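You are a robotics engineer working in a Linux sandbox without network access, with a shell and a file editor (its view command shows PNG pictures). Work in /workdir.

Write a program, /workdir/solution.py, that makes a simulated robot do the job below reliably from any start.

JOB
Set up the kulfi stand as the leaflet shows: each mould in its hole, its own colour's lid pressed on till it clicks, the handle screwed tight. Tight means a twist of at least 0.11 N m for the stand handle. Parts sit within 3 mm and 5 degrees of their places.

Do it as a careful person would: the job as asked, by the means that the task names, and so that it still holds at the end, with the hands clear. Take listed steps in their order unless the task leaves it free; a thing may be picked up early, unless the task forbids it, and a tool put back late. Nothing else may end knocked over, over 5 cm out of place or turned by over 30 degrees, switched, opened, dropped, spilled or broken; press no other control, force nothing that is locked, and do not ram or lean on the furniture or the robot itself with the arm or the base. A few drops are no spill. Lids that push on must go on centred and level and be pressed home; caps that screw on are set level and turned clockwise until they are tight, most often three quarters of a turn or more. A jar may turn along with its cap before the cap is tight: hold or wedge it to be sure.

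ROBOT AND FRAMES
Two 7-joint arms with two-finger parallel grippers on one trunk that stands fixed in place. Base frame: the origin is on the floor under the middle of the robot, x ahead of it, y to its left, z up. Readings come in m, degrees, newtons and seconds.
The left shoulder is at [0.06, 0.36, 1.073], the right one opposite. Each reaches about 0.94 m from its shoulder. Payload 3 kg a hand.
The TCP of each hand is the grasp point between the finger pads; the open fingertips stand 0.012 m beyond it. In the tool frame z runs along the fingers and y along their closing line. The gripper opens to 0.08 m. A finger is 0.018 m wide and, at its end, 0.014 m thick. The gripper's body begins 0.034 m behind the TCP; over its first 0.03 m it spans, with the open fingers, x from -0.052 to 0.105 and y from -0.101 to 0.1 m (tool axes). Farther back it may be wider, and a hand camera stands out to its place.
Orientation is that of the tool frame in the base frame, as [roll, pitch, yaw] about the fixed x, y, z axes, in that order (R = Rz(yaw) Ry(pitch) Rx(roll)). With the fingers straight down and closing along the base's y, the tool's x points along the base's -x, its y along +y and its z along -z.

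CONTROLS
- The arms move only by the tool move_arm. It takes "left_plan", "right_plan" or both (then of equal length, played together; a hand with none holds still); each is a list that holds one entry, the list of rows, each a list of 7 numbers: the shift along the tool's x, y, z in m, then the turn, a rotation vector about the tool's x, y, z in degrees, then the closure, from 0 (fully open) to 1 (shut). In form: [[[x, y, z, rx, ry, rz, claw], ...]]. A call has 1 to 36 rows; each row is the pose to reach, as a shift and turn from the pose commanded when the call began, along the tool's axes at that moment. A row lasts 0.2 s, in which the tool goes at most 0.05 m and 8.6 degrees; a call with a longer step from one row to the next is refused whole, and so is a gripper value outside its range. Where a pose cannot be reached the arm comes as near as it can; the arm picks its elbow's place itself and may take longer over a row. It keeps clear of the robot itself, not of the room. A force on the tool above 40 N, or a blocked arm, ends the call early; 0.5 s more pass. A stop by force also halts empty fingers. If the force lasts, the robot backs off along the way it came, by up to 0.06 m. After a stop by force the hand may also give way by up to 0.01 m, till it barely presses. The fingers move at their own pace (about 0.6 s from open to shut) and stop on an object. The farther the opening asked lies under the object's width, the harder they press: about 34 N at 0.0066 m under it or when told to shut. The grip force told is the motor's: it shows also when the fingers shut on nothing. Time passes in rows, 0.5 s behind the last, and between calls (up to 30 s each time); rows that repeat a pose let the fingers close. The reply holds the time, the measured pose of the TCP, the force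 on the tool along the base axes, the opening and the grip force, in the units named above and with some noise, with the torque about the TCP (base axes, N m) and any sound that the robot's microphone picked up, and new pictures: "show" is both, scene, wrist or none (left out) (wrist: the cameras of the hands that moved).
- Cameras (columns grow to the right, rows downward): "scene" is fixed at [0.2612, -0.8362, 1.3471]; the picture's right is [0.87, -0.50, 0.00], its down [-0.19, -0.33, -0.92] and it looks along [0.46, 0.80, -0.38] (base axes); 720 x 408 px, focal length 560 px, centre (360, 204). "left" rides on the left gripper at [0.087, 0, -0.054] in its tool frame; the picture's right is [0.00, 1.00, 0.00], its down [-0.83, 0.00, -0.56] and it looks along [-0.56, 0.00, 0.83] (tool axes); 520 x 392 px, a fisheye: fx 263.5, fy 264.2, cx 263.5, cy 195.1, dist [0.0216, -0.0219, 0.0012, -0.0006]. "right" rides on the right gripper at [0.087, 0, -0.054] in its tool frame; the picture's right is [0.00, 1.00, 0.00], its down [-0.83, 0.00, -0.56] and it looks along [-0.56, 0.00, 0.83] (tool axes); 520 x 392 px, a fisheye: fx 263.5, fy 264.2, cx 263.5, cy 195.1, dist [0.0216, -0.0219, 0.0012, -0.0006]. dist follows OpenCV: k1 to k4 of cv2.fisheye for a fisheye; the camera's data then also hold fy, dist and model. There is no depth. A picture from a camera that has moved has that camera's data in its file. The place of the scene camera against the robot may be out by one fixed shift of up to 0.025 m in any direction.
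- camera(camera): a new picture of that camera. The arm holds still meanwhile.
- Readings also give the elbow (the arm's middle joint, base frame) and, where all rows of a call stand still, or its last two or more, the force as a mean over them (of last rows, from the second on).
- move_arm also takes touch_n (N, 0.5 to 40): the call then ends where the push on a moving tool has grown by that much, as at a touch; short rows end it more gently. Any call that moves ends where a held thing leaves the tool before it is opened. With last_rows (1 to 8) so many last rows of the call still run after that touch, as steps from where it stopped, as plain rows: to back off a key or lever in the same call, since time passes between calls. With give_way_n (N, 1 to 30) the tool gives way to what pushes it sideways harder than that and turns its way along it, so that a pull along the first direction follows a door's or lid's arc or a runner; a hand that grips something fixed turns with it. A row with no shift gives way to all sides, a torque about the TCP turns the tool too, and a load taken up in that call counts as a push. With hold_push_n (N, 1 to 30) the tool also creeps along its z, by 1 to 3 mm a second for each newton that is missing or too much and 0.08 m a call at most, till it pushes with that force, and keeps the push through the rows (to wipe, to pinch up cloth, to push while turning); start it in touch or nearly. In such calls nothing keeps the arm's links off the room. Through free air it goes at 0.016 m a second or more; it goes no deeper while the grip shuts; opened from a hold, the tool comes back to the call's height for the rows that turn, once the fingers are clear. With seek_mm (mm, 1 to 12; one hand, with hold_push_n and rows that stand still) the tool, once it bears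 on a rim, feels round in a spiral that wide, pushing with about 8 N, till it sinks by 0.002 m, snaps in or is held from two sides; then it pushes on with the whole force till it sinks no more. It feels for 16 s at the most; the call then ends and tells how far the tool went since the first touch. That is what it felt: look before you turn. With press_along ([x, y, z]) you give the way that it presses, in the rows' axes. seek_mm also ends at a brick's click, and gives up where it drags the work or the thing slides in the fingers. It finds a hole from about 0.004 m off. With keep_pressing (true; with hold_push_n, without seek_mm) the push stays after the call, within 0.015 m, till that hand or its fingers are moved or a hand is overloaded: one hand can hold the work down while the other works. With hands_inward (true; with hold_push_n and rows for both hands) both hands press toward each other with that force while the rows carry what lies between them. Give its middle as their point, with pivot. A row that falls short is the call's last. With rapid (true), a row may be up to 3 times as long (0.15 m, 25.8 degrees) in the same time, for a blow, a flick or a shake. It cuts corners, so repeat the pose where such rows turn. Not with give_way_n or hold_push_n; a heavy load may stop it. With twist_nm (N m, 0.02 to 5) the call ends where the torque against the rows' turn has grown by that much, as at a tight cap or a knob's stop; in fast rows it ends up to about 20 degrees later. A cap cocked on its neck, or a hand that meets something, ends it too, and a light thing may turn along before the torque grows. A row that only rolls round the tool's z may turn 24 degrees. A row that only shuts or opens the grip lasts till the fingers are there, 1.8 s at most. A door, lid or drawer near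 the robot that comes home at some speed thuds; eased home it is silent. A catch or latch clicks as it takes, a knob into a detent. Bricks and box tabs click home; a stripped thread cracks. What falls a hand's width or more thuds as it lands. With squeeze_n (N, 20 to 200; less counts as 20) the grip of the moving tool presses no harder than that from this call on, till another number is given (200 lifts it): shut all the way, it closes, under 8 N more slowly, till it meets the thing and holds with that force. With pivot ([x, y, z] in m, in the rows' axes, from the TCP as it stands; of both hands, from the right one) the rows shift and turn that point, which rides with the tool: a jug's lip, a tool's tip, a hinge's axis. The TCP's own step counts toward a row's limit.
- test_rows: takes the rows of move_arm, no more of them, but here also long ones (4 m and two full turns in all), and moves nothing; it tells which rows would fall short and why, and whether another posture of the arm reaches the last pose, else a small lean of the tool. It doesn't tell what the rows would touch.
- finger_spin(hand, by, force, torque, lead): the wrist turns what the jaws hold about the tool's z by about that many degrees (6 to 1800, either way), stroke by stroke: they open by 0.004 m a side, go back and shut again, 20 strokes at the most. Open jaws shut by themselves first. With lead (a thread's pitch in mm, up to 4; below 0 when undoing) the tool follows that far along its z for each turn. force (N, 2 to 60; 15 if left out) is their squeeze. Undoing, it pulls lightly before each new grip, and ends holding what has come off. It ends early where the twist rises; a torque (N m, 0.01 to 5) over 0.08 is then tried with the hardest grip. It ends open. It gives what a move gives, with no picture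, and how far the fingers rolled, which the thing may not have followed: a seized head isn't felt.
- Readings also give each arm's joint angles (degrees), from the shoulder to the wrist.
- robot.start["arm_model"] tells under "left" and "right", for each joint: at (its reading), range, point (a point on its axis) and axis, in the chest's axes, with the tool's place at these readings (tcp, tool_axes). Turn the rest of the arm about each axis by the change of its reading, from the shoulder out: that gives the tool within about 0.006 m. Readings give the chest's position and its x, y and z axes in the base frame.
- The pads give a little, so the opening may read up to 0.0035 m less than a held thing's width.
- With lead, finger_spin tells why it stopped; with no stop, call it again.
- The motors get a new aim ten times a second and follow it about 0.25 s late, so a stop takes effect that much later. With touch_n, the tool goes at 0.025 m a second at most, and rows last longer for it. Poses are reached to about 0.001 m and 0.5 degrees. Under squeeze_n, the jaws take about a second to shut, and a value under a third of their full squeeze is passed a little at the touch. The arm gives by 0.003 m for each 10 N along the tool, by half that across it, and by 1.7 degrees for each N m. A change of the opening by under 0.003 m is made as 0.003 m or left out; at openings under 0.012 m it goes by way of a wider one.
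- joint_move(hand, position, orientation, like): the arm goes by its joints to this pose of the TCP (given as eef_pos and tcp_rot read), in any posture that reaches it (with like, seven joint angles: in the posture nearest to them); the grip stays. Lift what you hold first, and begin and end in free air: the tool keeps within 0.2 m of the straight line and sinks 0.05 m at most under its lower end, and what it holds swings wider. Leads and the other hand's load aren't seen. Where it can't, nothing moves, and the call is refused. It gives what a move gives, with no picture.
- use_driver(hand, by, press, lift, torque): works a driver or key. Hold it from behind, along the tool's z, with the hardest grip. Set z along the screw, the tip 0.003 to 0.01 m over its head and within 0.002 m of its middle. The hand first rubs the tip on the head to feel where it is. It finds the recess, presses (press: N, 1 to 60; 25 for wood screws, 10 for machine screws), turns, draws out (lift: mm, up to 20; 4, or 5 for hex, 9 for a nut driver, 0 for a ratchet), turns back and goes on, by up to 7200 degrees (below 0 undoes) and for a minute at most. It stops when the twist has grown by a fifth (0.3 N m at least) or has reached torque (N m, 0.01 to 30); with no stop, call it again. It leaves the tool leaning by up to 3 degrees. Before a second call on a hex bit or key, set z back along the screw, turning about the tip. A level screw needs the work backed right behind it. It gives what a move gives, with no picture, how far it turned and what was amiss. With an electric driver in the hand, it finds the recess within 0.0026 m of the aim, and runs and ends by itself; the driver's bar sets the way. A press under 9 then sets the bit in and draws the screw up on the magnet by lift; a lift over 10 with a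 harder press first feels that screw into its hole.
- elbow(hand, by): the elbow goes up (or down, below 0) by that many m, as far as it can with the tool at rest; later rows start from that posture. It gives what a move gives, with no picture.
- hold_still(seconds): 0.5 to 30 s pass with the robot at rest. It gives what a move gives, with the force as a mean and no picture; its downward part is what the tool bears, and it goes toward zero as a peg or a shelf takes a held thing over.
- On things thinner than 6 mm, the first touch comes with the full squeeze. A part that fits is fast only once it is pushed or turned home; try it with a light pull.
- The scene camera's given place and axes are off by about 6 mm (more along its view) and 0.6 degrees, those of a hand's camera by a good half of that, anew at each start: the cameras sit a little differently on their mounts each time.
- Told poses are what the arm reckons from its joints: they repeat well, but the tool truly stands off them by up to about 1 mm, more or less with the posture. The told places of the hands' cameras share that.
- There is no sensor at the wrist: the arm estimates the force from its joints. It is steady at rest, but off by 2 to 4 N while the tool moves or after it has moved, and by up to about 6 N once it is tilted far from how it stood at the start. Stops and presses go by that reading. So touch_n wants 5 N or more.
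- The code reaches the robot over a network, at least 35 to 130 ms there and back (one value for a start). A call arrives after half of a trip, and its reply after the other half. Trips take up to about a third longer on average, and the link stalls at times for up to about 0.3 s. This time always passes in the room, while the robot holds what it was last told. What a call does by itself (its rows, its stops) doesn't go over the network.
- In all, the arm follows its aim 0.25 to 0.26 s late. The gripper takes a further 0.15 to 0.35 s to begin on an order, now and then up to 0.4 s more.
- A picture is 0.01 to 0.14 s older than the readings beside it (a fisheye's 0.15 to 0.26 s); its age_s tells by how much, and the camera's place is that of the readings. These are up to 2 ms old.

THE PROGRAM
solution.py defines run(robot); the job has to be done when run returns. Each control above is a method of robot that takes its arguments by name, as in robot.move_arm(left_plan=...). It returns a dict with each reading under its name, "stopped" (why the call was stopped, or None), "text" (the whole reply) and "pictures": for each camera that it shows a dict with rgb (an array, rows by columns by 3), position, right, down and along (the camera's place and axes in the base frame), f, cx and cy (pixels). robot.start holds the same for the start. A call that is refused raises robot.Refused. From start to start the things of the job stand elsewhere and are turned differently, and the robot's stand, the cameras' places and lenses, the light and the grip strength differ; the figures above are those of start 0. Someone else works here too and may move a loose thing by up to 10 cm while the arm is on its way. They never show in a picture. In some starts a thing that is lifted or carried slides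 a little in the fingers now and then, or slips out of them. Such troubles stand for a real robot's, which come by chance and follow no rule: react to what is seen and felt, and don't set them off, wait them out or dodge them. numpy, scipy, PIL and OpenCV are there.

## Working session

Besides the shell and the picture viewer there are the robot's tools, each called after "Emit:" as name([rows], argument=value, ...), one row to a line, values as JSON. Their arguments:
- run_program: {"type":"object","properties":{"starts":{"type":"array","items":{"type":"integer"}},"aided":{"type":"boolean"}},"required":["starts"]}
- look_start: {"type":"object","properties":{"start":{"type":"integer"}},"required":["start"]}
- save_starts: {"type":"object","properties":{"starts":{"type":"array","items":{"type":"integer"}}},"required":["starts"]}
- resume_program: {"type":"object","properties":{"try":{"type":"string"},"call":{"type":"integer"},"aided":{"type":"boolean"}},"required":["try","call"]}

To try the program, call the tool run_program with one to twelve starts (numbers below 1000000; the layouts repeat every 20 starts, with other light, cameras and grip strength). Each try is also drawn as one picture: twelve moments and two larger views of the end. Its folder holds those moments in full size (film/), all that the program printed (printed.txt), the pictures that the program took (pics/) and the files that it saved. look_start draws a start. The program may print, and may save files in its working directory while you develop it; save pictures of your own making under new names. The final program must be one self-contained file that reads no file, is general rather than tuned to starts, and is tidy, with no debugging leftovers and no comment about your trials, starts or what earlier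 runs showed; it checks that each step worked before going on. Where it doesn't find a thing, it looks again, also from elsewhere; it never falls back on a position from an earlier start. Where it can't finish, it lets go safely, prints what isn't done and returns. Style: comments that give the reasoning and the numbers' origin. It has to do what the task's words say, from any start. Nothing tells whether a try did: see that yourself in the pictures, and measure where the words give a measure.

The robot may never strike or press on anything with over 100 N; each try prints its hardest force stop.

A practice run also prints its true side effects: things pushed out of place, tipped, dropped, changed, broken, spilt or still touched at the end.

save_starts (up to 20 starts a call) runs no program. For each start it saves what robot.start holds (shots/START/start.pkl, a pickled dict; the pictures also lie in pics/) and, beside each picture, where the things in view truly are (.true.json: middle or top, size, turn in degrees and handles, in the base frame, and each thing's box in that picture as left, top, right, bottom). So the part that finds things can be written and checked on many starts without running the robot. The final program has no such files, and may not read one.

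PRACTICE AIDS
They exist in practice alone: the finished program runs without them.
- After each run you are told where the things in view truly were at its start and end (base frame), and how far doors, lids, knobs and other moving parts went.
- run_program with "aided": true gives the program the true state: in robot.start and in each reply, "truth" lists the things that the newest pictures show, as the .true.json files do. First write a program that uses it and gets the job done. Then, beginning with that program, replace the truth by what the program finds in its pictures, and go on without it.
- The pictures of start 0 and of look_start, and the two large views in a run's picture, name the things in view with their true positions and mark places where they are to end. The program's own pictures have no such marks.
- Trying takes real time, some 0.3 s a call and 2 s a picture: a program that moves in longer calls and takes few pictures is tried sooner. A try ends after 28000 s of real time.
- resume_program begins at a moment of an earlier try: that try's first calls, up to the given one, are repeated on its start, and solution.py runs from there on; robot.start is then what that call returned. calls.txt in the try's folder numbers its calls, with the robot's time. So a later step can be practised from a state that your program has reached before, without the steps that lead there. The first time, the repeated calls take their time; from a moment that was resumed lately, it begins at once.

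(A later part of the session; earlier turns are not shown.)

```bash
cd /workdir; cat src/c_arm.py
```

```text
# -------------------------------------------------------------------------------------- arms

FULL_OPENING = 0.08
# A little under the 0.05 m and 8.6 degrees that a row may have.
ROW_SHIFT, ROW_TURN, MOST_ROWS = 0.04, 7.5, 36
# The arm gives by 0.003 m for each 10 N along the tool.
GIVE = 0.0003
# From the arm's model: the wrist lies 0.207 m behind the TCP and 0.088 m to the side of the tool's
# axis, and gets 0.719 m from the shoulder at most. Some is kept in hand against a straight elbow.
WRIST_BACK, WRIST_ASIDE, REACH = 0.207, 0.088, 0.703
# The last joint turns 164 degrees either way from its middle.
WRIST_RANGE = 155
# With the TCP at this height, a hand and the longest part (0.088 m) pass over the filled stand.
TRAVEL_HEIGHT = PLATE_TOP + 0.118


def hand_points(opening):
    """Points on the hand's outside in tool axes, from the gripper's data: palm, camera and fingers."""
    palm = product((-0.022, 0, 0.022), np.linspace(-0.101, 0.101, 21), (-0.034,))
    ends = product((-0.022, 0, 0.022), (-0.101, 0.101), (-0.045, -0.056, -0.07, -0.09))
    camera = product((0.085, 0.105), (-0.016, 0.016), (-0.034,))
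    edges = [side * (opening / 2 + depth) for side in (-1, 1) for depth in (0, 0.007, 0.014)]
    fingers = product((-0.009, 0, 0.009), edges, (0.012, 0.004, -0.004, -0.012))
    return np.array([*palm, *ends, *camera, (-0.052, 0, -0.064), *fingers])


def still(count):
    return [np.zeros(6)] * count


def rolling(degrees, pace):
    """Rows that roll the tool about its own axis, clockwise seen from above, by at most pace a row."""
    return [(0, 0, 0, 0, 0, by) for by in np.linspace(0, degrees, int(abs(degrees) / pace) + 2)[1:]]


@dataclass(eq=False)
class Part:
    """A mould, a lid or the handle; its pose is in tool axes while a hand holds it."""
    kind: str
    colour: str
    pose: Pose

    def __str__(self):
        return f"{self.colour} {self.kind}"

    @property
    def shape(self):
        return SHAPES[self.kind]


class Arm:
    def __init__(self, robot, name):
        self.robot, self.name = robot, name
        self.side = 1 if name == "left" else -1
        self.shoulder = np.array([0.06, 0.36 * self.side, 1.073])
        self.mount_error = ORIGIN
        self.held = None
        # The grasp with which the held part was picked up; None if the other hand passed it over.
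        self.source = None
        self.heard_click = False
        self.read(robot.start)
        self.aim, self.opening = self.pose, FULL_OPENING

    def read(self, reply):
        axes = Rotation.from_euler("xyz", reply[f"{self.name}_tcp_rot"], degrees=True).as_matrix()
        self.pose = Pose(np.array(reply[f"{self.name}_eef_pos"]), axes)
        self.width = reply[f"{self.name}_grip_width"]
        self.twist = reply[f"{self.name}_ft_torque"][2]
        self.heard_click |= any(line.startswith("heard") and ("snap" in line or "click" in line)
                                for line in reply["text"].splitlines())
        self.reply = reply

    def call(self, control, **arguments):
        try:
            self.read(control(**arguments))
        except self.robot.Refused as refusal:
            raise Setback(f"a move of the {self.name} arm was refused: {refusal}") from refusal
        # The thinnest thing to hold is the handle's stem, 0.014 m across.
        if self.held and self.width < 0.009:
            part, self.held, self.aim = self.held, None, self.pose
            raise Setback(f"the {part} slipped out of the {self.name} hand")

    def view(self):
        """The picture in the latest reply. The fingers and the palm hide part of it."""
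        finger, palm = ((-0.05, 0.014, 0.022, 0.012),), ((-0.1, 0.1, 0.036, 0.036),)
        screens = [(finger, self.pose @ ORIGIN.shifted(side * (self.width / 2 + 0.014) * Y)) for side in (-1, 1)]
        screens.append((palm, self.pose @ pointing(-0.064 * Z, Y)))
        return View(self.reply["pictures"][self.name], self.pose, screens, self.mount_error)

    def overreach(self, pose):
        """By how much a pose is too far away, below zero if it is not."""
        v = pose.backed(WRIST_BACK).at - self.shoulder
        along = v @ pose.axis
        return np.hypot(np.linalg.norm(v - along * pose.axis) - WRIST_ASIDE, along) - REACH

    def reachable(self, pose):
        """The pose, drawn in towards the shoulder as far as need be."""
        while self.overreach(pose) > 0.005:
            pose = pose.shifted(0.005 * unit((self.shoulder - pose.at) * (1, 1, 0)))
        return pose

    def azimuth(self, at):
        return bearing(at - self.shoulder)

    def neutral_yaw(self, at):
        """The hand's heading with the last joint in the middle of its range: 45 degrees inwards of the arm's."""
        return self.azimuth(at) - 45 * self.side

    def wrist(self, pose):
        """The last joint's angle in a pose."""
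        return wrapped(bearing(np.cross(pose.axes[:, 1], Z)) - self.neutral_yaw(pose.at))

    def play(self, rows, show="none", **options):
        """Run rows of shift and turn; tells whether the call was stopped."""
        closure = float(1 - self.opening / FULL_OPENING)
        plan = [[*map(float, row), closure] for row in rows]
        self.call(self.robot.move_arm, **{f"{self.name}_plan": [plan]}, show=show, **options)
        return bool(self.reply["stopped"])

    def follow(self, goals, step=ROW_SHIFT, rest=0, show="none", **options):
        """Go through poses in straight lines; tells whether the arm was stopped on the way."""
        poses = [self.aim]
        for goal in goals:
            start = poses[-1]
            if self.overreach(goal) > max(0.011, self.overreach(start) + 0.001):
                raise Setback(f"the {self.name} arm would have to stretch too far")
            spin = Rotation.from_matrix(start.axes.T @ goal.axes).as_rotvec(degrees=True)
            count = int(max(goal.distance(start) / step, np.linalg.norm(spin) / ROW_TURN)) + 1
            poses += [Pose(start.at + (goal.at - start.at) * k / count, start.axes @ turn(spin, k / count))
                      for k in range(1, count + 1)]
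        poses = poses[1:] + poses[-1:] * rest
        for first in range(0, len(poses), MOST_ROWS):
            batch, back = poses[first:first + MOST_ROWS], self.aim.inverse()
            rows = [[*(back @ p).at, *Rotation.from_matrix((back @ p).axes).as_rotvec(degrees=True)] for p in batch]
            stopped = self.play(rows, show if first + MOST_ROWS >= len(poses) else "none", **options)
            # Rows count from the commanded pose, which is not told: it is tracked here and pulled
            # towards the readings, and after a stop or a shortfall it is where the tool is.
            miss = self.pose.at - batch[-1].at
            if stopped or np.linalg.norm(miss) > 0.003 or angle_between(self.pose.axis, batch[-1].axis) > 1.5:
                self.aim = self.pose
            else:
                spin = Rotation.from_matrix(self.pose.axes @ batch[-1].axes.T).as_rotvec()
                self.aim = batch[-1].nudged(0.5 * np.r_[miss, spin])
            if stopped:
                return True
        return False

    def move(self, *goals, opening=None, **options):
        """Go through free air."""
        self.opening = self.opening if opening is None else opening
        if self.follow(goals, **options):
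            raise Setback(f"the {self.name} arm was stopped: {self.reply['stopped']}")
        if self.pose.distance(goals[-1]) > 0.015 or angle_between(self.pose.axis, goals[-1].axis) > 5:
            raise Setback(f"the {self.name} arm fell short")

    def route(self, goal):
        """Up, across and down to a pose, turning the hand the way round that its last joint can go."""
        first, last = self.wrist(self.aim), self.wrist(goal)
        if np.linalg.norm((goal.at - self.aim.at)[:2]) < 0.03 and abs(last - first) < 20:
            return [goal]
        start, end = (self.reachable(pose.raised_to(TRAVEL_HEIGHT)) for pose in (self.aim, goal))
        middle = (start.at + end.at) / 2
        halfway = self.reachable(Pose(middle, hand_axes(self.neutral_yaw(middle) + (first + last) / 2, 0)))
        steps = ((start, self.aim.at[2] < TRAVEL_HEIGHT - 0.005), (halfway, abs(last - first) > 135),
                 (end, goal.at[2] < TRAVEL_HEIGHT - 0.005), (goal, True))
        return [pose for pose, needed in steps if needed]

    def look(self, *goals, opening=None):
        """Go through poses and take a picture. It is up to 0.26 s old, so the arm first rests for two rows."""
        self.move(*(goals or [self.aim]), opening=opening, rest=2, show="wrist")
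        return self.view()

    def look_from(self, pose, opening=None):
        return self.look(*self.route(self.reachable(pose)), opening=opening)

    def feel(self, goal, force, step=0.005):
        """Go towards a pose until something is touched; tells whether it was."""
        return self.follow([goal], step=step, touch_n=force)

    def grip(self, opening, **options):
        """Open or shut the hand. A part that jumps in the closing jaws ends the call before they are done."""
        self.opening = opening
        if self.play(still(2), **options):
            self.play(still(2), **options)

    def let_go(self, opening):
        self.held = None
        self.grip(opening)

    def press(self, force, rows, **options):
        """Push straight down through the rows; tells whether the call was stopped."""
        down = -Z @ self.aim.axes
        stopped = self.play(rows, hold_push_n=force, press_along=[*map(float, down)], **options)
        self.aim = self.pose if stopped else self.pose.shifted(-force * GIVE * Z)
        return stopped

    def ease(self):
        """Take the push off, so that the hand does not sink when it opens."""
        self.follow([self.pose])

    def raise_elbow(self):
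        """Turning the hand far makes the elbow swing out to the side, where it could meet the room."""
        elbow = np.array(self.reply[f"{self.name}_elbow"])
        if abs((elbow - self.shoulder) @ np.cross(Z, heading(self.azimuth(self.pose.at)))) > 0.12:
            self.call(self.robot.elbow, hand=self.name, by=0.3)

    def refold(self, pose):
        """Go to a pose by the joints, in the posture that the arm began with: the way out of a joint's stop."""
        self.call(self.robot.joint_move, hand=self.name, position=pose.at.tolist(),
                  orientation=Rotation.from_matrix(pose.axes).as_euler("xyz", degrees=True).tolist(),
                  like=list(self.robot.start[f"{self.name}_joint angles"]))
        self.aim = self.pose
```

```bash
cd /workdir; sed -n 1,330p src/d_job.py
```

```text
# ------------------------------------------------------------------------------------ grasps

# The pads' opening on the way down and after letting go: the part's width and 4 to 9 mm a side.
OPENINGS = {"mould": 0.050, "lid": 0.054, "handle": 0.050}
# What the opening reads with a part in the grip. The low ends are the mould's cone and the handle's stem.
WIDTHS = {"mould": (0.027, 0.044), "lid": (0.041, 0.049), "handle": (0.010, 0.035)}
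# How far under the part's top the TCP holds it from above: as deep as leaves the fingertips over the plate.
GRIP_DEPTH = {"mould": -0.001, "lid": 0.0, "handle": 0.008}
# How far behind its top a lying part is taken: this leaves its top end free for the other hand.
GRIP_BEHIND = {"mould": 0.032, "handle": 0.040}
# The TCP stands this far back from a grasp while the camera looks at the part.
HOVER = 0.07
# The leaflet leans back by this angle and stands behind the stand and the moulds.
LEAFLET_LEAN = 25


@dataclass(eq=False)
class Grasp:
    """A pose of the tool with the part in it. The cost is the clearance that it takes to make up for the choice."""
    tool: Pose
    part: Pose
    opening: float
    cost: float


def held_from_above(kind, lean):
    """A part's pose in tool axes after an upright grasp."""
    return Pose(-GRIP_DEPTH[kind] * Z, hand_axes(0, lean)).inverse()


def tool_for(hold, axes, place):
    """The tool pose, with about these axes, that brings a part held so to a place."""
    axes = swing(axes @ hold.axis, place.axis) @ axes
    return Pose(place.at - axes @ hold.at, axes)


def standing_grasps(part, lean):
    grasps = []
    for yaw in range(-90, 91, 5):
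        tool = Pose(part.pose.backed(GRIP_DEPTH[part.kind]).at, hand_axes(yaw, lean))
        # Closing at under 40 degrees to straight ahead, a fingertip would land on the tray's front rim.
        grasps.append(Grasp(tool, part.pose, OPENINGS[part.kind], 2e-5 * abs(yaw) + 0.005 * (abs(yaw) > 50)))
    return grasps


def lying_grasps(part):
    """Ways of taking a lying part across its axis, with the camera over its lower end.

    Square across, the 0.2 m palm would land on the stand's plate at the moulds next to it. So the
    hand may be rolled about the part, and skewed by as much as a mould can swivel between its
    chocks (26 degrees): the closing pads then turn it square about its middle.
    """
    middle, grasps = part.pose.backed(0.044).at, []
    for skew, roll, lean in product(range(-25, 26, 5), (-14, -7, 0, 7, 14), (0, 10, 20)):
        axis = turn(Z, skew) @ part.pose.axis
        squared = pointing(middle + 0.044 * axis, axis)
        tool = Pose(squared.backed(GRIP_BEHIND[part.kind]).at, turn(axis, roll) @ hand_axes(bearing(axis), lean))
        # The TCP stays a little over the axis, which keeps the fingertips off the chocks.
        grasps.append(Grasp(tool.backed(0.005 + abs(roll) / 7000), squared, 0.056 + abs(skew) / 1500,
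                            1.2e-4 * abs(skew) + 2e-4 * abs(roll) + 5e-5 * abs(lean - 10)))
    return grasps


def seating_grasps(part, home, azimuth):
    """Ways of bringing a held part home. Lids and handle go on level; a mould's cone rights itself."""
    grasps = []
    for yaw, tilt in product(range(-180, 180, 5), (0, -6, 6, -12, 12) if part.kind == "mould" else (0,)):
        # A tilted mould still passes through the hole's middle, and its flange lands earlier.
        axis = turn(Z, yaw) @ turn(Y, tilt) @ Z
        top = SEATED_TOP[part.kind] + 0.022 * np.sin(np.radians(abs(tilt)))
        place = pointing(home.at + top * axis, axis)
        grasps.append(Grasp(tool_for(part.pose, hand_axes(yaw, 10), place), place, OPENINGS[part.kind],
                            2e-5 * abs(wrapped(yaw - azimuth)) + 6e-4 * abs(tilt)))
    return grasps


# --------------------------------------------------------------------------------------- job

ATTEMPTS = 5
# The handle's thread is three turns long and 4 mm deep.
THREAD_TURN, THREAD_DEPTH = 1080, 0.004
# The job asks for 0.11 N m; the rest is for the error of the reading, about 0.03 N m.
TIGHT = 0.18


def colour_for(hole):
    return "white" if hole is None else PLAN[hole]


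class Job:
    def __init__(self, robot):
        self.arms = Arm(robot, "left"), Arm(robot, "right")
        # Until the stand is found, this is the middle of the search: straight ahead, within both arms' reach.
        self.stand = Pose(np.array([0.65, 0, PLATE_TOP]), turn(Z, FIRST_HOLE))
        self.leaflet_foot = None
        # The loose parts, the poses in which they were first seen, and poses where a close look found none.
        self.loose, self.laid_out, self.vacant = [], [], []
        # What is in each hole; the key None is the stud.
        self.seated = {}
        self.clicked = set()
        self.screwed, self.tight = 0, False
        self.setbacks = 0

    def other(self, arm):
        return self.arms[arm is self.arms[0]]

    def nearest_arm(self, at):
        return min(self.arms, key=lambda arm: np.linalg.norm(at - arm.shoulder))

    def home(self, kind, hole):
        return hole_pose(self.stand, hole, SEATED_TOP[kind])

    def rest_pose(self, arm):
        """Over the arm's own tray, clear of the other arm's work, with the whole tray in view."""
        return arm.reachable(Pose(self.stand.at + (-0.07, 0.31 * arm.side, 0.17), hand_axes(0, 5)))

    def park(self, arm):
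        if arm.aim.distance(self.rest_pose(arm)) > 0.02:
            arm.move(*arm.route(self.rest_pose(arm)))
        arm.raise_elbow()

    # ---- finding things

    def find_stand(self):
        """Search the middle of the worktop, from where the hands are and then from other places."""
        score, stand = best_fit(search_stand(arm.look(), self.stand, 0.3, {}) for arm in self.arms)
        for x, y, arm in product((0.62, 0.54), (0.16, 0.26), self.arms):
            if score > 0.72:
                break
            view = arm.look_from(Pose(np.array([x, y * arm.side, 1.15]), hand_axes(0, 10)))
            score, stand = best_fit([(score, stand), search_stand(view, self.stand, 0.3, {})])
        if score < 0.55:
            raise Setback("the stand was not found")
        self.stand = levelled(stand)

    def calibrate_camera(self, arm):
        """The cameras sit up to 6 mm off their told places; the lids need about 1 mm."""
        # After a setback the views are taken from other angles.
        views = [arm.look_from(Pose(self.stand.at + 0.115 * Z, hand_axes((yaw - 10 * self.setbacks) * arm.side, lean)))
                 for yaw, lean in ((-70, 12), (0, 5), (55, 8))]
        score, error, stand = calibrate(views, self.stand)
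        if score < 0.6:
            seen, found = search_stand(views[1], self.stand, 0.12, {})
            if seen > 0.4:
                score, error, stand = calibrate(views, found)
        if score < 0.55 or np.linalg.norm(error.at) > 0.016:
            raise Setback(f"the {arm.name} camera's views of the stand do not agree")
        arm.mount_error, self.stand = error, levelled(stand)

    def prepare(self):
        self.find_stand()
        for arm in self.arms:
            if arm.mount_error is ORIGIN:
                self.park(self.other(arm))
                self.calibrate_camera(arm)
                self.park(arm)
        # The holes are all alike, so the first is whichever is nearest to where the leaflet shows it.
        offset = bearing(self.stand.axes[:, 0]) - FIRST_HOLE
        self.stand = Pose(self.stand.at, turn(Z, FIRST_HOLE + wrapped(offset, 60)))
        self.survey()
        self.laid_out = [part.pose for part in self.loose]
        # The leaflet's foot is behind the stand and behind the trays, which end 0.02 m past the moulds.
        mouths = [part.pose.at[0] + 0.02 for part in self.loose if part.kind == "mould"]
        self.leaflet_foot = np.array([max(self.stand.at[0] + 0.085, np.median(mouths or [0])), 0, WORKTOP])

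    def could_be_loose(self, pose):
        """What is in the stand is not loose, nor is a print on the leaflet, which is 0.5 m wide and behind it."""
        ahead, aside, _ = pose.backed(0.044).at - self.stand.at
        return gap(STAND_SHAPE, self.stand, pose.at) > -0.005 and ahead < (0.105 if abs(aside) < 0.3 else 0.2)

    def note_loose(self, view, centre, half, kinds=tuple(SHAPES), colours=(*HUES, "white")):
        """Bring the list of loose parts up to date with what a view shows round a place."""
        for kind, colour in product(kinds, colours):
            if (kind == "handle") != (colour == "white"):
                continue
            poses = [pose for pose in search_loose(view, kind, colour, centre, half) if self.could_be_loose(pose)]
            for pose in poses[:1] if kind == "handle" else poses:
                self.loose = [part for part in self.loose
                              if (part.kind, part.colour) != (kind, colour) or part.pose.distance(pose) > 0.03]
                self.loose.append(Part(kind, colour, pose))

    def survey(self):
        self.loose = []
        for arm in self.arms:
            view = arm.look_from(self.rest_pose(arm))
            self.note_loose(view, view.tool.at, 0.28)

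    def loose_parts(self, kind, colour, expected=1):
        """The known loose parts of a kind and colour; if some are missing, look again, also from elsewhere."""
        def known():
            return [part for part in self.loose if (part.kind, part.colour) == (kind, colour)]
        for shift, arm in product(((0, 0, 0), (0.05, -0.13, -0.03), (0.05, 0.13, 0), (-0.08, -0.2, 0)), self.arms):
            if len(known()) >= expected:
                break
            view = arm.look_from(self.rest_pose(arm).shifted(np.multiply(shift, (1, arm.side, 1))), FULL_OPENING)
            self.note_loose(view, view.tool.at, 0.28, (kind,), (colour,))
            self.park(arm)
        if not known():
            raise Setback(f"no loose {colour} {kind} was found")
        return known()

    def track_stand(self, view, seated, screens=()):
        """Measure where the stand is now; tells how far its holes are from where they were thought to be."""
        score, stand = fit(stand_outline(view, seated, screens), self.stand, STAND_LEEWAY)
        if score < 0.6:
            score, stand = best_fit([(score, stand), search_stand(view, self.stand, 0.13, seated, screens)])
        if score < 0.45:
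            raise Setback("the stand is not in view")
        before, self.stand = self.stand, levelled(stand)
        return max(hole_pose(before, hole).distance(hole_pose(self.stand, hole)) for hole in ORDER)

    @staticmethod
    def track_held(views, holder):
        part = holder.held
        score, pose = fit_held(views, holder.pose, part)
        # A lid or the handle was measured better where it stood, unless it has slid since.
        slid = pose.distance(part.pose) > 0.002 or angle_between(pose.axis, part.pose.axis) > 4
        if score > 0.55 and (slid or part.kind == "mould"):
            part.pose = pose

    def note_seated(self, view, kind, hole):
        """Record a part as being in its place if the view shows it there; tells whether it does."""
        seated = {**self.seated, hole: kind}
        self.track_stand(view, seated)
        solids = seated_solids(self.stand, seated)
        shape, pose = solids.pop(hole)
        outline = part_outline(view, shape, colour_for(hole), solids.values())
        # A lid that is not pressed home, or the handle before it is screwed down, stands a little higher.
        score, found = fit(outline, pose, (0.001, 0.001, 0.002, 1, 1, 1), spans=(8, 4, 3, 2))
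        # A lid's outline half fits a bare mould, and the white handle is partly lost against the white plate.
        there = score > (0.36 if kind == "handle" else 0.65) and found.distance(pose.shifted(0.002 * Z)) < 0.005
        if there:
            self.seated = seated
        return there

    def look_at_place(self, kind, hole):
        """Bring the nearer hand over a place in the stand; gives that arm and its view."""
        top = self.home(kind, hole).at
        arm = self.nearest_arm(top)
        self.park(self.other(arm))
        return arm, arm.look_from(Pose(top + HOVER * Z, hand_axes(arm.azimuth(top), 10)), OPENINGS[kind])

    # ---- choosing grasps

    def roomiest(self, arm, grasps, solids, lift):
        """The best of some grasps and its room, which is below zero if it collides or is out of reach."""
        def room(grasp):
            points = grasp.tool.world(hand_points(grasp.opening))
            leaflet = (self.leaflet_foot - points) @ (turn(Y, LEAFLET_LEAN) @ X)
            # More than 12 mm of clearance is worth nothing more.
            clearance = min(0.012, leaflet.min(), *(gap(shape, pose, points).min() for shape, pose in solids))
            too_far = max(0, arm.overreach(grasp.tool), arm.overreach(grasp.tool.shifted(lift * Z)))
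            return clearance - 2 * too_far - max(0, abs(arm.wrist(grasp.tool)) - WRIST_RANGE)
        best = max(grasps, key=lambda grasp: room(grasp) - grasp.cost)
        return room(best), best

    def plan_place(self, arm, part, hole):
        """How an arm brings a part home, given how the part sits in its hand."""
        solids = [solid for k, solid in seated_solids(self.stand, self.seated).items() if k != hole]
        # The fingertips are meant to come within 5 mm of the plate, so it counts as that much lower.
        solids.append((STAND_SHAPE, self.stand.shifted(-0.007 * Z)))
        place = hole_pose(self.stand, hole)
        grasps = seating_grasps(part, place, arm.azimuth(place.at))
        return self.roomiest(arm, grasps, solids, 0.1 if part.kind == "mould" else 0.05)

    def best_lean(self, arm, kind, hole):
        """How far the hand should lean as it takes a part from above.

        Some 10 degrees bring the far holes within reach and still keep the camera over the near ones.
        """
        def merit(lean):
            room, grasp = self.plan_place(arm, Part(kind, "", held_from_above(kind, lean)), hole)
            return room - grasp.cost - 1e-4 * abs(lean - 10)
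        return max((5, 10, 15, 20), key=merit)

    def plan_pick(self, arm, part, hole):
        solids = [(STAND_SHAPE, self.stand), *seated_solids(self.stand, self.seated).values()]
        solids += [(p.shape, p.pose) for p in self.loose if p is not part and p.pose.distance(part.pose) < 0.22]
        if part.pose.upright:
            return self.roomiest(arm, standing_grasps(part, self.best_lean(arm, part.kind, hole)), solids, HOVER)
        return self.roomiest(arm, lying_grasps(part), solids, HOVER)

    def choose_part(self, kind, hole):
        """Which part goes into a hole. Its twin goes into the hole opposite, so both must be in reach."""
        def reach(part, k):
            picker, top = self.nearest_arm(part.pose.at), self.home(kind, k).at
            placer = picker if part.pose.upright else self.other(picker)
            return -placer.overreach(Pose(top, hand_axes(placer.azimuth(top), 10)))
        if hole is None:
            # Other white things can pass for the handle from afar.
            return min(self.loose_parts(kind, "white"), key=lambda part: (
                sum(part.pose.distance(pose) < 0.02 for pose in self.vacant), not part.pose.upright))
        opposite = (hole + 3) % 6
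        waiting = self.seated.get(opposite) != kind
        parts = self.loose_parts(kind, PLAN[hole], 1 + waiting)
        return max(parts, key=lambda part: min([reach(part, hole)] + [
            reach(twin, opposite) for twin in parts if twin is not part and waiting]))

    # ---- picking

    def close_in(self, arm, part, hole):
        """Look at a loose part from close by, following it if it was moved; gives it as now measured."""
        for _ in range(3):
            hover = self.plan_pick(arm, part, hole)[1].tool.backed(HOVER)
            views = [arm.look_from(hover, FULL_OPENING)]
            score, pose = fit_loose(views, part.kind, part.colour, part.pose)
            if score > CLEAR and pose.distance(part.pose) < 0.01:
                break
            self.loose.remove(part)
            self.vacant.append(part.pose)
            self.note_loose(views[0], part.pose.at, 0.16, (part.kind,), (part.colour,))
            nearest = min(self.loose_parts(part.kind, part.colour), key=lambda p, was=part.pose: p.pose.distance(was))
            if nearest.pose.distance(part.pose) > 0.16:
                raise Setback(f"the {part} is no longer where it was")
            part = nearest
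        else:
            raise Setback(f"the {part} is not clear from close by")
        # Away from where it was laid out, it may lie on the bare worktop or across a chock or a rim.
        if all(pose.distance(place) > 0.008 for place in self.laid_out):
            aside = np.cross(Z, heading(arm.azimuth(hover.at))) * arm.side
            views.append(arm.look(arm.reachable(hover.shifted(0.02 * Z + 0.05 * aside))))
            score, measured = fit_loose(views, part.kind, part.colour, pose)
            pose = measured if score > CLEAR else pose
        part.pose = pose
        return part

    def pick(self, arm, part, hole):
        part = self.close_in(arm, part, hole)
        room, grasp = self.plan_pick(arm, part, hole)
        if room < -0.003:
```

```bash
cd /workdir; sed -n 331,800p src/d_job.py
```

```text
            raise Setback(f"there is no room to take the {part}")
        # From a second viewpoint the way leads back over the part first.
        over = [arm.reachable(grasp.tool.backed(HOVER))] if arm.aim.distance(grasp.tool) > HOVER + 0.015 else []
        arm.move(*over, grasp.tool.backed(0.05), opening=grasp.opening)
        # A touch in the last few millimetres is a fingertip on the tray's rim or a chock, and deep enough.
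        if arm.feel(grasp.tool, 10):
            if arm.pose.distance(grasp.tool) > 0.005:
                raise Setback(f"the {arm.name} hand met something over the {part}")
            arm.move(arm.aim.backed(0.001))
        self.take(arm, part, grasp.part)
        self.loose.remove(part)
        arm.source = grasp
        arm.move(arm.aim.shifted(0.03 * Z) if part.pose.upright else arm.aim.backed(0.03), step=0.015)

    @staticmethod
    def take(arm, part, pose):
        """Shut the hand on a part at that pose and check by the opening that it has it."""
        # The thin moulds go oval in the full grip of 34 N.
        arm.grip(0, squeeze_n=24 if part.kind == "mould" else 200)
        least, most = WIDTHS[part.kind]
        if not least < arm.width < most:
            arm.grip(FULL_OPENING if arm.width > 0.05 else 0.06)
            raise Setback(f"the {arm.name} hand missed the {part}")
        # The pads centre it between them.
        local = arm.pose.inverse() @ pose
        arm.held = Part(part.kind, part.colour, pointing(local.at * (1, 0, 1), unit(local.axis * (1, 0, 1))))
        arm.source = None

    def hand_over(self, giver, taker, lean):
        """Pass a part over the stand, its top tilted towards the taker so that the two palms stay apart."""
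        part = giver.held
        offered = pointing(self.stand.at + (-0.04, 0.02 * taker.side, 0.148), turn(X, -36 * taker.side) @ Z)
        giver.move(giver.reachable(giver.aim.raised_to(TRAVEL_HEIGHT - 0.02)),
                   tool_for(part.pose, hand_axes(90 * taker.side, 55), offered))

        def top_grasp():
            place = giver.pose @ part.pose
            return tool_for(held_from_above(part.kind, lean), hand_axes(-90 * taker.side, lean + 36), place), place
        tool, place = top_grasp()
        view = taker.look(tool.shifted(0.12 * place.axis), tool.shifted(0.045 * place.axis), opening=0.064)
        self.track_held([view, giver.look()], giver)
        tool, place = top_grasp()
        taker.move(tool.shifted(0.025 * place.axis))
        if taker.feel(tool, 10):
            raise Setback("the hands met at the handover")
        self.take(taker, part, place)
        giver.let_go(0.06)
        giver.move(giver.aim.backed(0.08), self.rest_pose(giver))
        giver.raise_elbow()

    def fetch(self, kind, hole):
        """Get the part for a hole into a hand that holds it from above; gives that arm."""
        if not self.holder():
            part = self.choose_part(kind, hole)
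            picker = self.nearest_arm(part.pose.at)
            self.park(self.other(picker))
            self.pick(picker, part, hole)
        arm = self.holder()
        if arm.source and not arm.source.part.upright:
            self.hand_over(arm, self.other(arm), self.best_lean(self.other(arm), kind, hole))
        return self.holder()

    def holder(self):
        return next((arm for arm in self.arms if arm.held), None)

    # ---- placing

    def line_up(self, arm, hole, height):
        """Hold the part that high over its place, measure both there, and give the grasp that seats it."""
        part = arm.held
        for _ in range(4):
            room, seat = self.plan_place(arm, part, hole)
            if room < -0.002:
                raise Setback(f"the {arm.name} hand has no room to put the {part} in as it holds it")
            view = arm.look_from(seat.tool.shifted(height * seat.part.axis))
            hold, centre = part.pose, hole_pose(self.stand, hole).at
            self.track_held([view], arm)
            moved = self.track_stand(view, self.seated, [(part.shape, arm.pose @ part.pose)])
            # Small corrections are made on the way down; after larger ones it plans and looks again.
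            if moved < 0.01 and angle_between(hold.axis, part.pose.axis) < 6:
                place = seat.part.shifted(hole_pose(self.stand, hole).at - centre)
                return tool_for(part.pose, seat.tool.axes, place), place.axis
        raise Setback(f"the {part} or the stand does not keep still")

    def release(self, arm, hole):
        """Let go of a part that is in its place, and see that it stays there."""
        part = arm.held
        arm.let_go(OPENINGS[part.kind])
        view = arm.look(arm.aim.shifted(0.03 * Z), arm.reachable(arm.aim.shifted(0.075 * Z)))
        if not self.note_seated(view, part.kind, hole):
            raise Setback(f"the {part} does not sit in its place")

    def seat_mould(self, arm, hole):
        seat, axis = self.line_up(arm, hole, 0.1)
        arm.move(seat.shifted(0.08 * axis))
        # The cone has millimetres of play until the end, so an early touch means that it is off.
        if not arm.feel(seat.shifted(0.008 * axis), 10):
            arm.feel(seat.shifted(-0.007 * axis), 6, step=0.002)
        if arm.pose.at[2] > seat.at[2] + 0.0045:
            raise Setback(f"the {arm.held} does not go into its hole")

    def lower_on(self, arm, hole, slack):
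        """Set a lid on its mould or the handle on its stud, to within slack of being home."""
        for attempt in range(3):
            seat, _ = self.line_up(arm, hole, 0.045)
            arm.move(seat.shifted(0.022 * Z), rest=1)
            arm.feel(seat.shifted(-0.006 * Z), 7, step=0.003)
            if attempt == 2 and arm.pose.at[2] > seat.at[2] + slack:
                # It stands on the rim yet again although it looked right: feel for the way in.
                arm.press(10, still(2), seek_mm=4)
                arm.ease()
            if arm.pose.at[2] < seat.at[2] + slack:
                return
            arm.move(arm.aim.raised_to(seat.at[2] + 0.045))
        raise Setback(f"the {arm.held} does not go on")

    def seat_lid(self, arm, hole):
        arm.heard_click = False
        # Before the click it stands 3 mm too high, on the mould's rim 15 mm.
        self.lower_on(arm, hole, 0.006)
        # It clicks at about 18 N, and slides in the pads at about 30 N.
        self.press_till_click(arm, hole, 24)

    def seat_handle(self, arm, hole):
        # On the thread's start it stands 4 mm too high, on top of the stud 12 mm.
        self.lower_on(arm, hole, 0.008)

    def press_till_click(self, arm, hole, force):
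        arm.press(force, still(8))
        if arm.heard_click:
            self.clicked.add(hole)
        arm.ease()

    def push_lid(self, hole):
        """Press a lid that is on but has not clicked with the shut fingertips, which cannot slide off it."""
        arm, view = self.look_at_place("lid", hole)
        self.track_stand(view, self.seated)
        # The leaning fingertips touch with their edge on the camera's side, which goes on the lid's middle.
        under = pointing((0.009, 0, 0.012), held_from_above("lid", self.best_lean(arm, "lid", hole)).axis)
        _, push = self.plan_place(arm, Part("lid", PLAN[hole], under), hole)
        arm.move(*arm.route(arm.reachable(push.tool.shifted(0.02 * Z))), opening=0)
        arm.heard_click = False
        if not arm.feel(push.tool.shifted(-0.006 * Z), 7, step=0.003):
            raise Setback(f"the {arm.name} hand did not touch the {PLAN[hole]} lid")
        self.press_till_click(arm, hole, 30)
        arm.move(arm.reachable(arm.aim.shifted(0.05 * Z)))
        if hole not in self.clicked:
            raise Setback(f"the {PLAN[hole]} lid does not click")

    def fill(self, kind, hole, again):
        """Get a part into its place, going on from wherever a setback has left it."""
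        if again and not self.holder():
            # It may have dropped into its place, or anywhere else.
            arm, view = self.look_at_place(kind, hole)
            if self.note_seated(view, kind, hole):
                return
            self.park(arm)
            self.survey()
        arm = self.fetch(kind, hole)
        {"mould": self.seat_mould, "lid": self.seat_lid, "handle": self.seat_handle}[kind](arm, hole)
        self.release(arm, hole)

    # ---- screwing

    def tighten(self):
        """Screw the handle down in strokes until it takes the twist."""
        arm, view = self.look_at_place("handle", None)
        self.track_stand(view, self.seated)
        top = self.home("handle", None).shifted(THREAD_DEPTH / 2 * Z)
        # Each stroke begins 120 degrees to one side of the last joint's middle and may end as far to the other.
        start = Pose(top.backed(GRIP_DEPTH["handle"]).at, hand_axes(arm.neutral_yaw(top.at) + 120, 0))
        arm.move(*arm.route(arm.reachable(start.shifted(0.035 * Z))))
        if arm.feel(start, 10):
            raise Setback(f"the {arm.name} hand met something over the handle")
        while not self.tight:
            if self.screwed > THREAD_TURN + 360:
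                raise Setback("the handle does not come tight")
            # The reading of the twist drifts over a long stroke and could miss the stop, which would
            # turn the stand along. So the last third of a turn goes in short strokes.
            self.twist_handle(arm, start, top, np.clip(THREAD_TURN - 120 - self.screwed, 30, 240))
        view = arm.look(arm.aim.shifted(0.03 * Z), arm.reachable(arm.aim.shifted(0.075 * Z)))
        if not self.note_seated(view, "handle", None):
            del self.seated[None]

    def twist_handle(self, arm, start, top, stroke):
        """One stroke. The hand presses down with it, so that friction on the worktop holds the stand."""
        arm.play(rolling(arm.wrist(arm.pose) - arm.wrist(start), 22))
        arm.aim = arm.pose
        arm.move(start)
        self.take(arm, Part("handle", "white", top), top)
        arm.press(13, still(3))
        if arm.press(13, rolling(stroke, 20 if stroke > 60 else 6), twist_nm=0.25):
            # The stop takes the twist off again, so it is put back on to be measured at rest.
            arm.press(13, rolling(6, 2.5) + [(0, 0, 0, 0, 0, 6)] * 3)
        self.screwed += arm.wrist(start) - arm.wrist(arm.pose)
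        # The reading's zero depends on the posture, so the twist is what goes when the hand opens.
        loaded = arm.twist
        arm.ease()
        arm.let_go(OPENINGS["handle"])
        self.tight = loaded - arm.twist > TIGHT

    # ---- the whole job

    def put_down(self, arm):
        """Lower what a hand holds until it touches, where it was taken from or else on that arm's tray."""
        over_tray = np.r_[self.stand.at[0], self.rest_pose(arm).at[1], TRAY_FLOOR + 0.08]
        spot = arm.source.tool if arm.source else arm.reachable(Pose(over_tray, hand_axes(0, 10)))
        arm.move(*arm.route(arm.reachable(spot.shifted(0.04 * Z))))
        arm.feel(spot, 7, step=0.003)
        arm.let_go(0.06)

    def withdraw(self, arm, giving_up):
        if arm.held:
            arm.move(arm.reachable(arm.aim.raised_to(TRAVEL_HEIGHT)))
            # A fresh grasp undoes a slide. But the handle could topple, and so would a mould held by its neck.
            if giving_up or (arm.source and arm.held.kind != "handle"):
                self.put_down(arm)
        if not arm.held and arm.aim.distance(self.rest_pose(arm)) > 0.02:
            arm.move(arm.reachable(arm.aim.backed(0.05)))
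        self.park(arm)

    def recover(self, giving_up):
        """Bring both hands back to rest, the empty one first."""
        for arm in sorted(self.arms, key=lambda arm: bool(arm.held)):
            for last_try in (False, True, False):
                try:
                    self.withdraw(arm, giving_up)
                    break
                except Setback as setback:
                    print(f"On the way back, {setback}.")
                    if last_try:
                        with suppress(Setback):
                            arm.refold(self.rest_pose(arm))

    def attempt(self, step):
        """Do a step, which is told whether it has been tried before; tells whether it got done."""
        for count in range(ATTEMPTS):
            try:
                step(count > 0)
                return True
            except Setback as setback:
                print(f"Setback: {setback}.")
                self.setbacks += 1
                self.recover(giving_up=count == ATTEMPTS - 1)
        return False

    def work(self):
        if not self.attempt(lambda again: self.prepare()):
            return
        for hole in ORDER:
            self.attempt(partial(self.fill, "mould", hole))
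        self.attempt(lambda again: self.survey())
        for hole in ORDER:
            if hole in self.seated and self.attempt(partial(self.fill, "lid", hole)) and hole not in self.clicked:
                self.attempt(lambda again, hole=hole: self.push_lid(hole))
        if self.attempt(partial(self.fill, "handle", None)):
            self.attempt(lambda again: self.tighten())
        self.recover(giving_up=True)

    def not_done(self):
        faults = []
        for hole in ORDER:
            name = f"{PLAN[hole]} mould at {wrapped(FIRST_HOLE + 60 * hole):.0f} degrees"
            if hole not in self.seated:
                faults.append(f"the {name} is not in its hole")
            elif self.seated[hole] != "lid":
                faults.append(f"the {name} has no lid")
            elif hole not in self.clicked:
                faults.append(f"the lid of the {name} has not clicked")
        if None not in self.seated:
            faults.append("the handle is not on")
        elif not self.tight:
            faults.append("the handle is not tight")
        return faults


def run(robot):
    job = Job(robot)
    job.work()
    faults = job.not_done()
    print(f"Not done: {'; '.join(faults)}." if faults else "The kulfi stand is set up.")
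```

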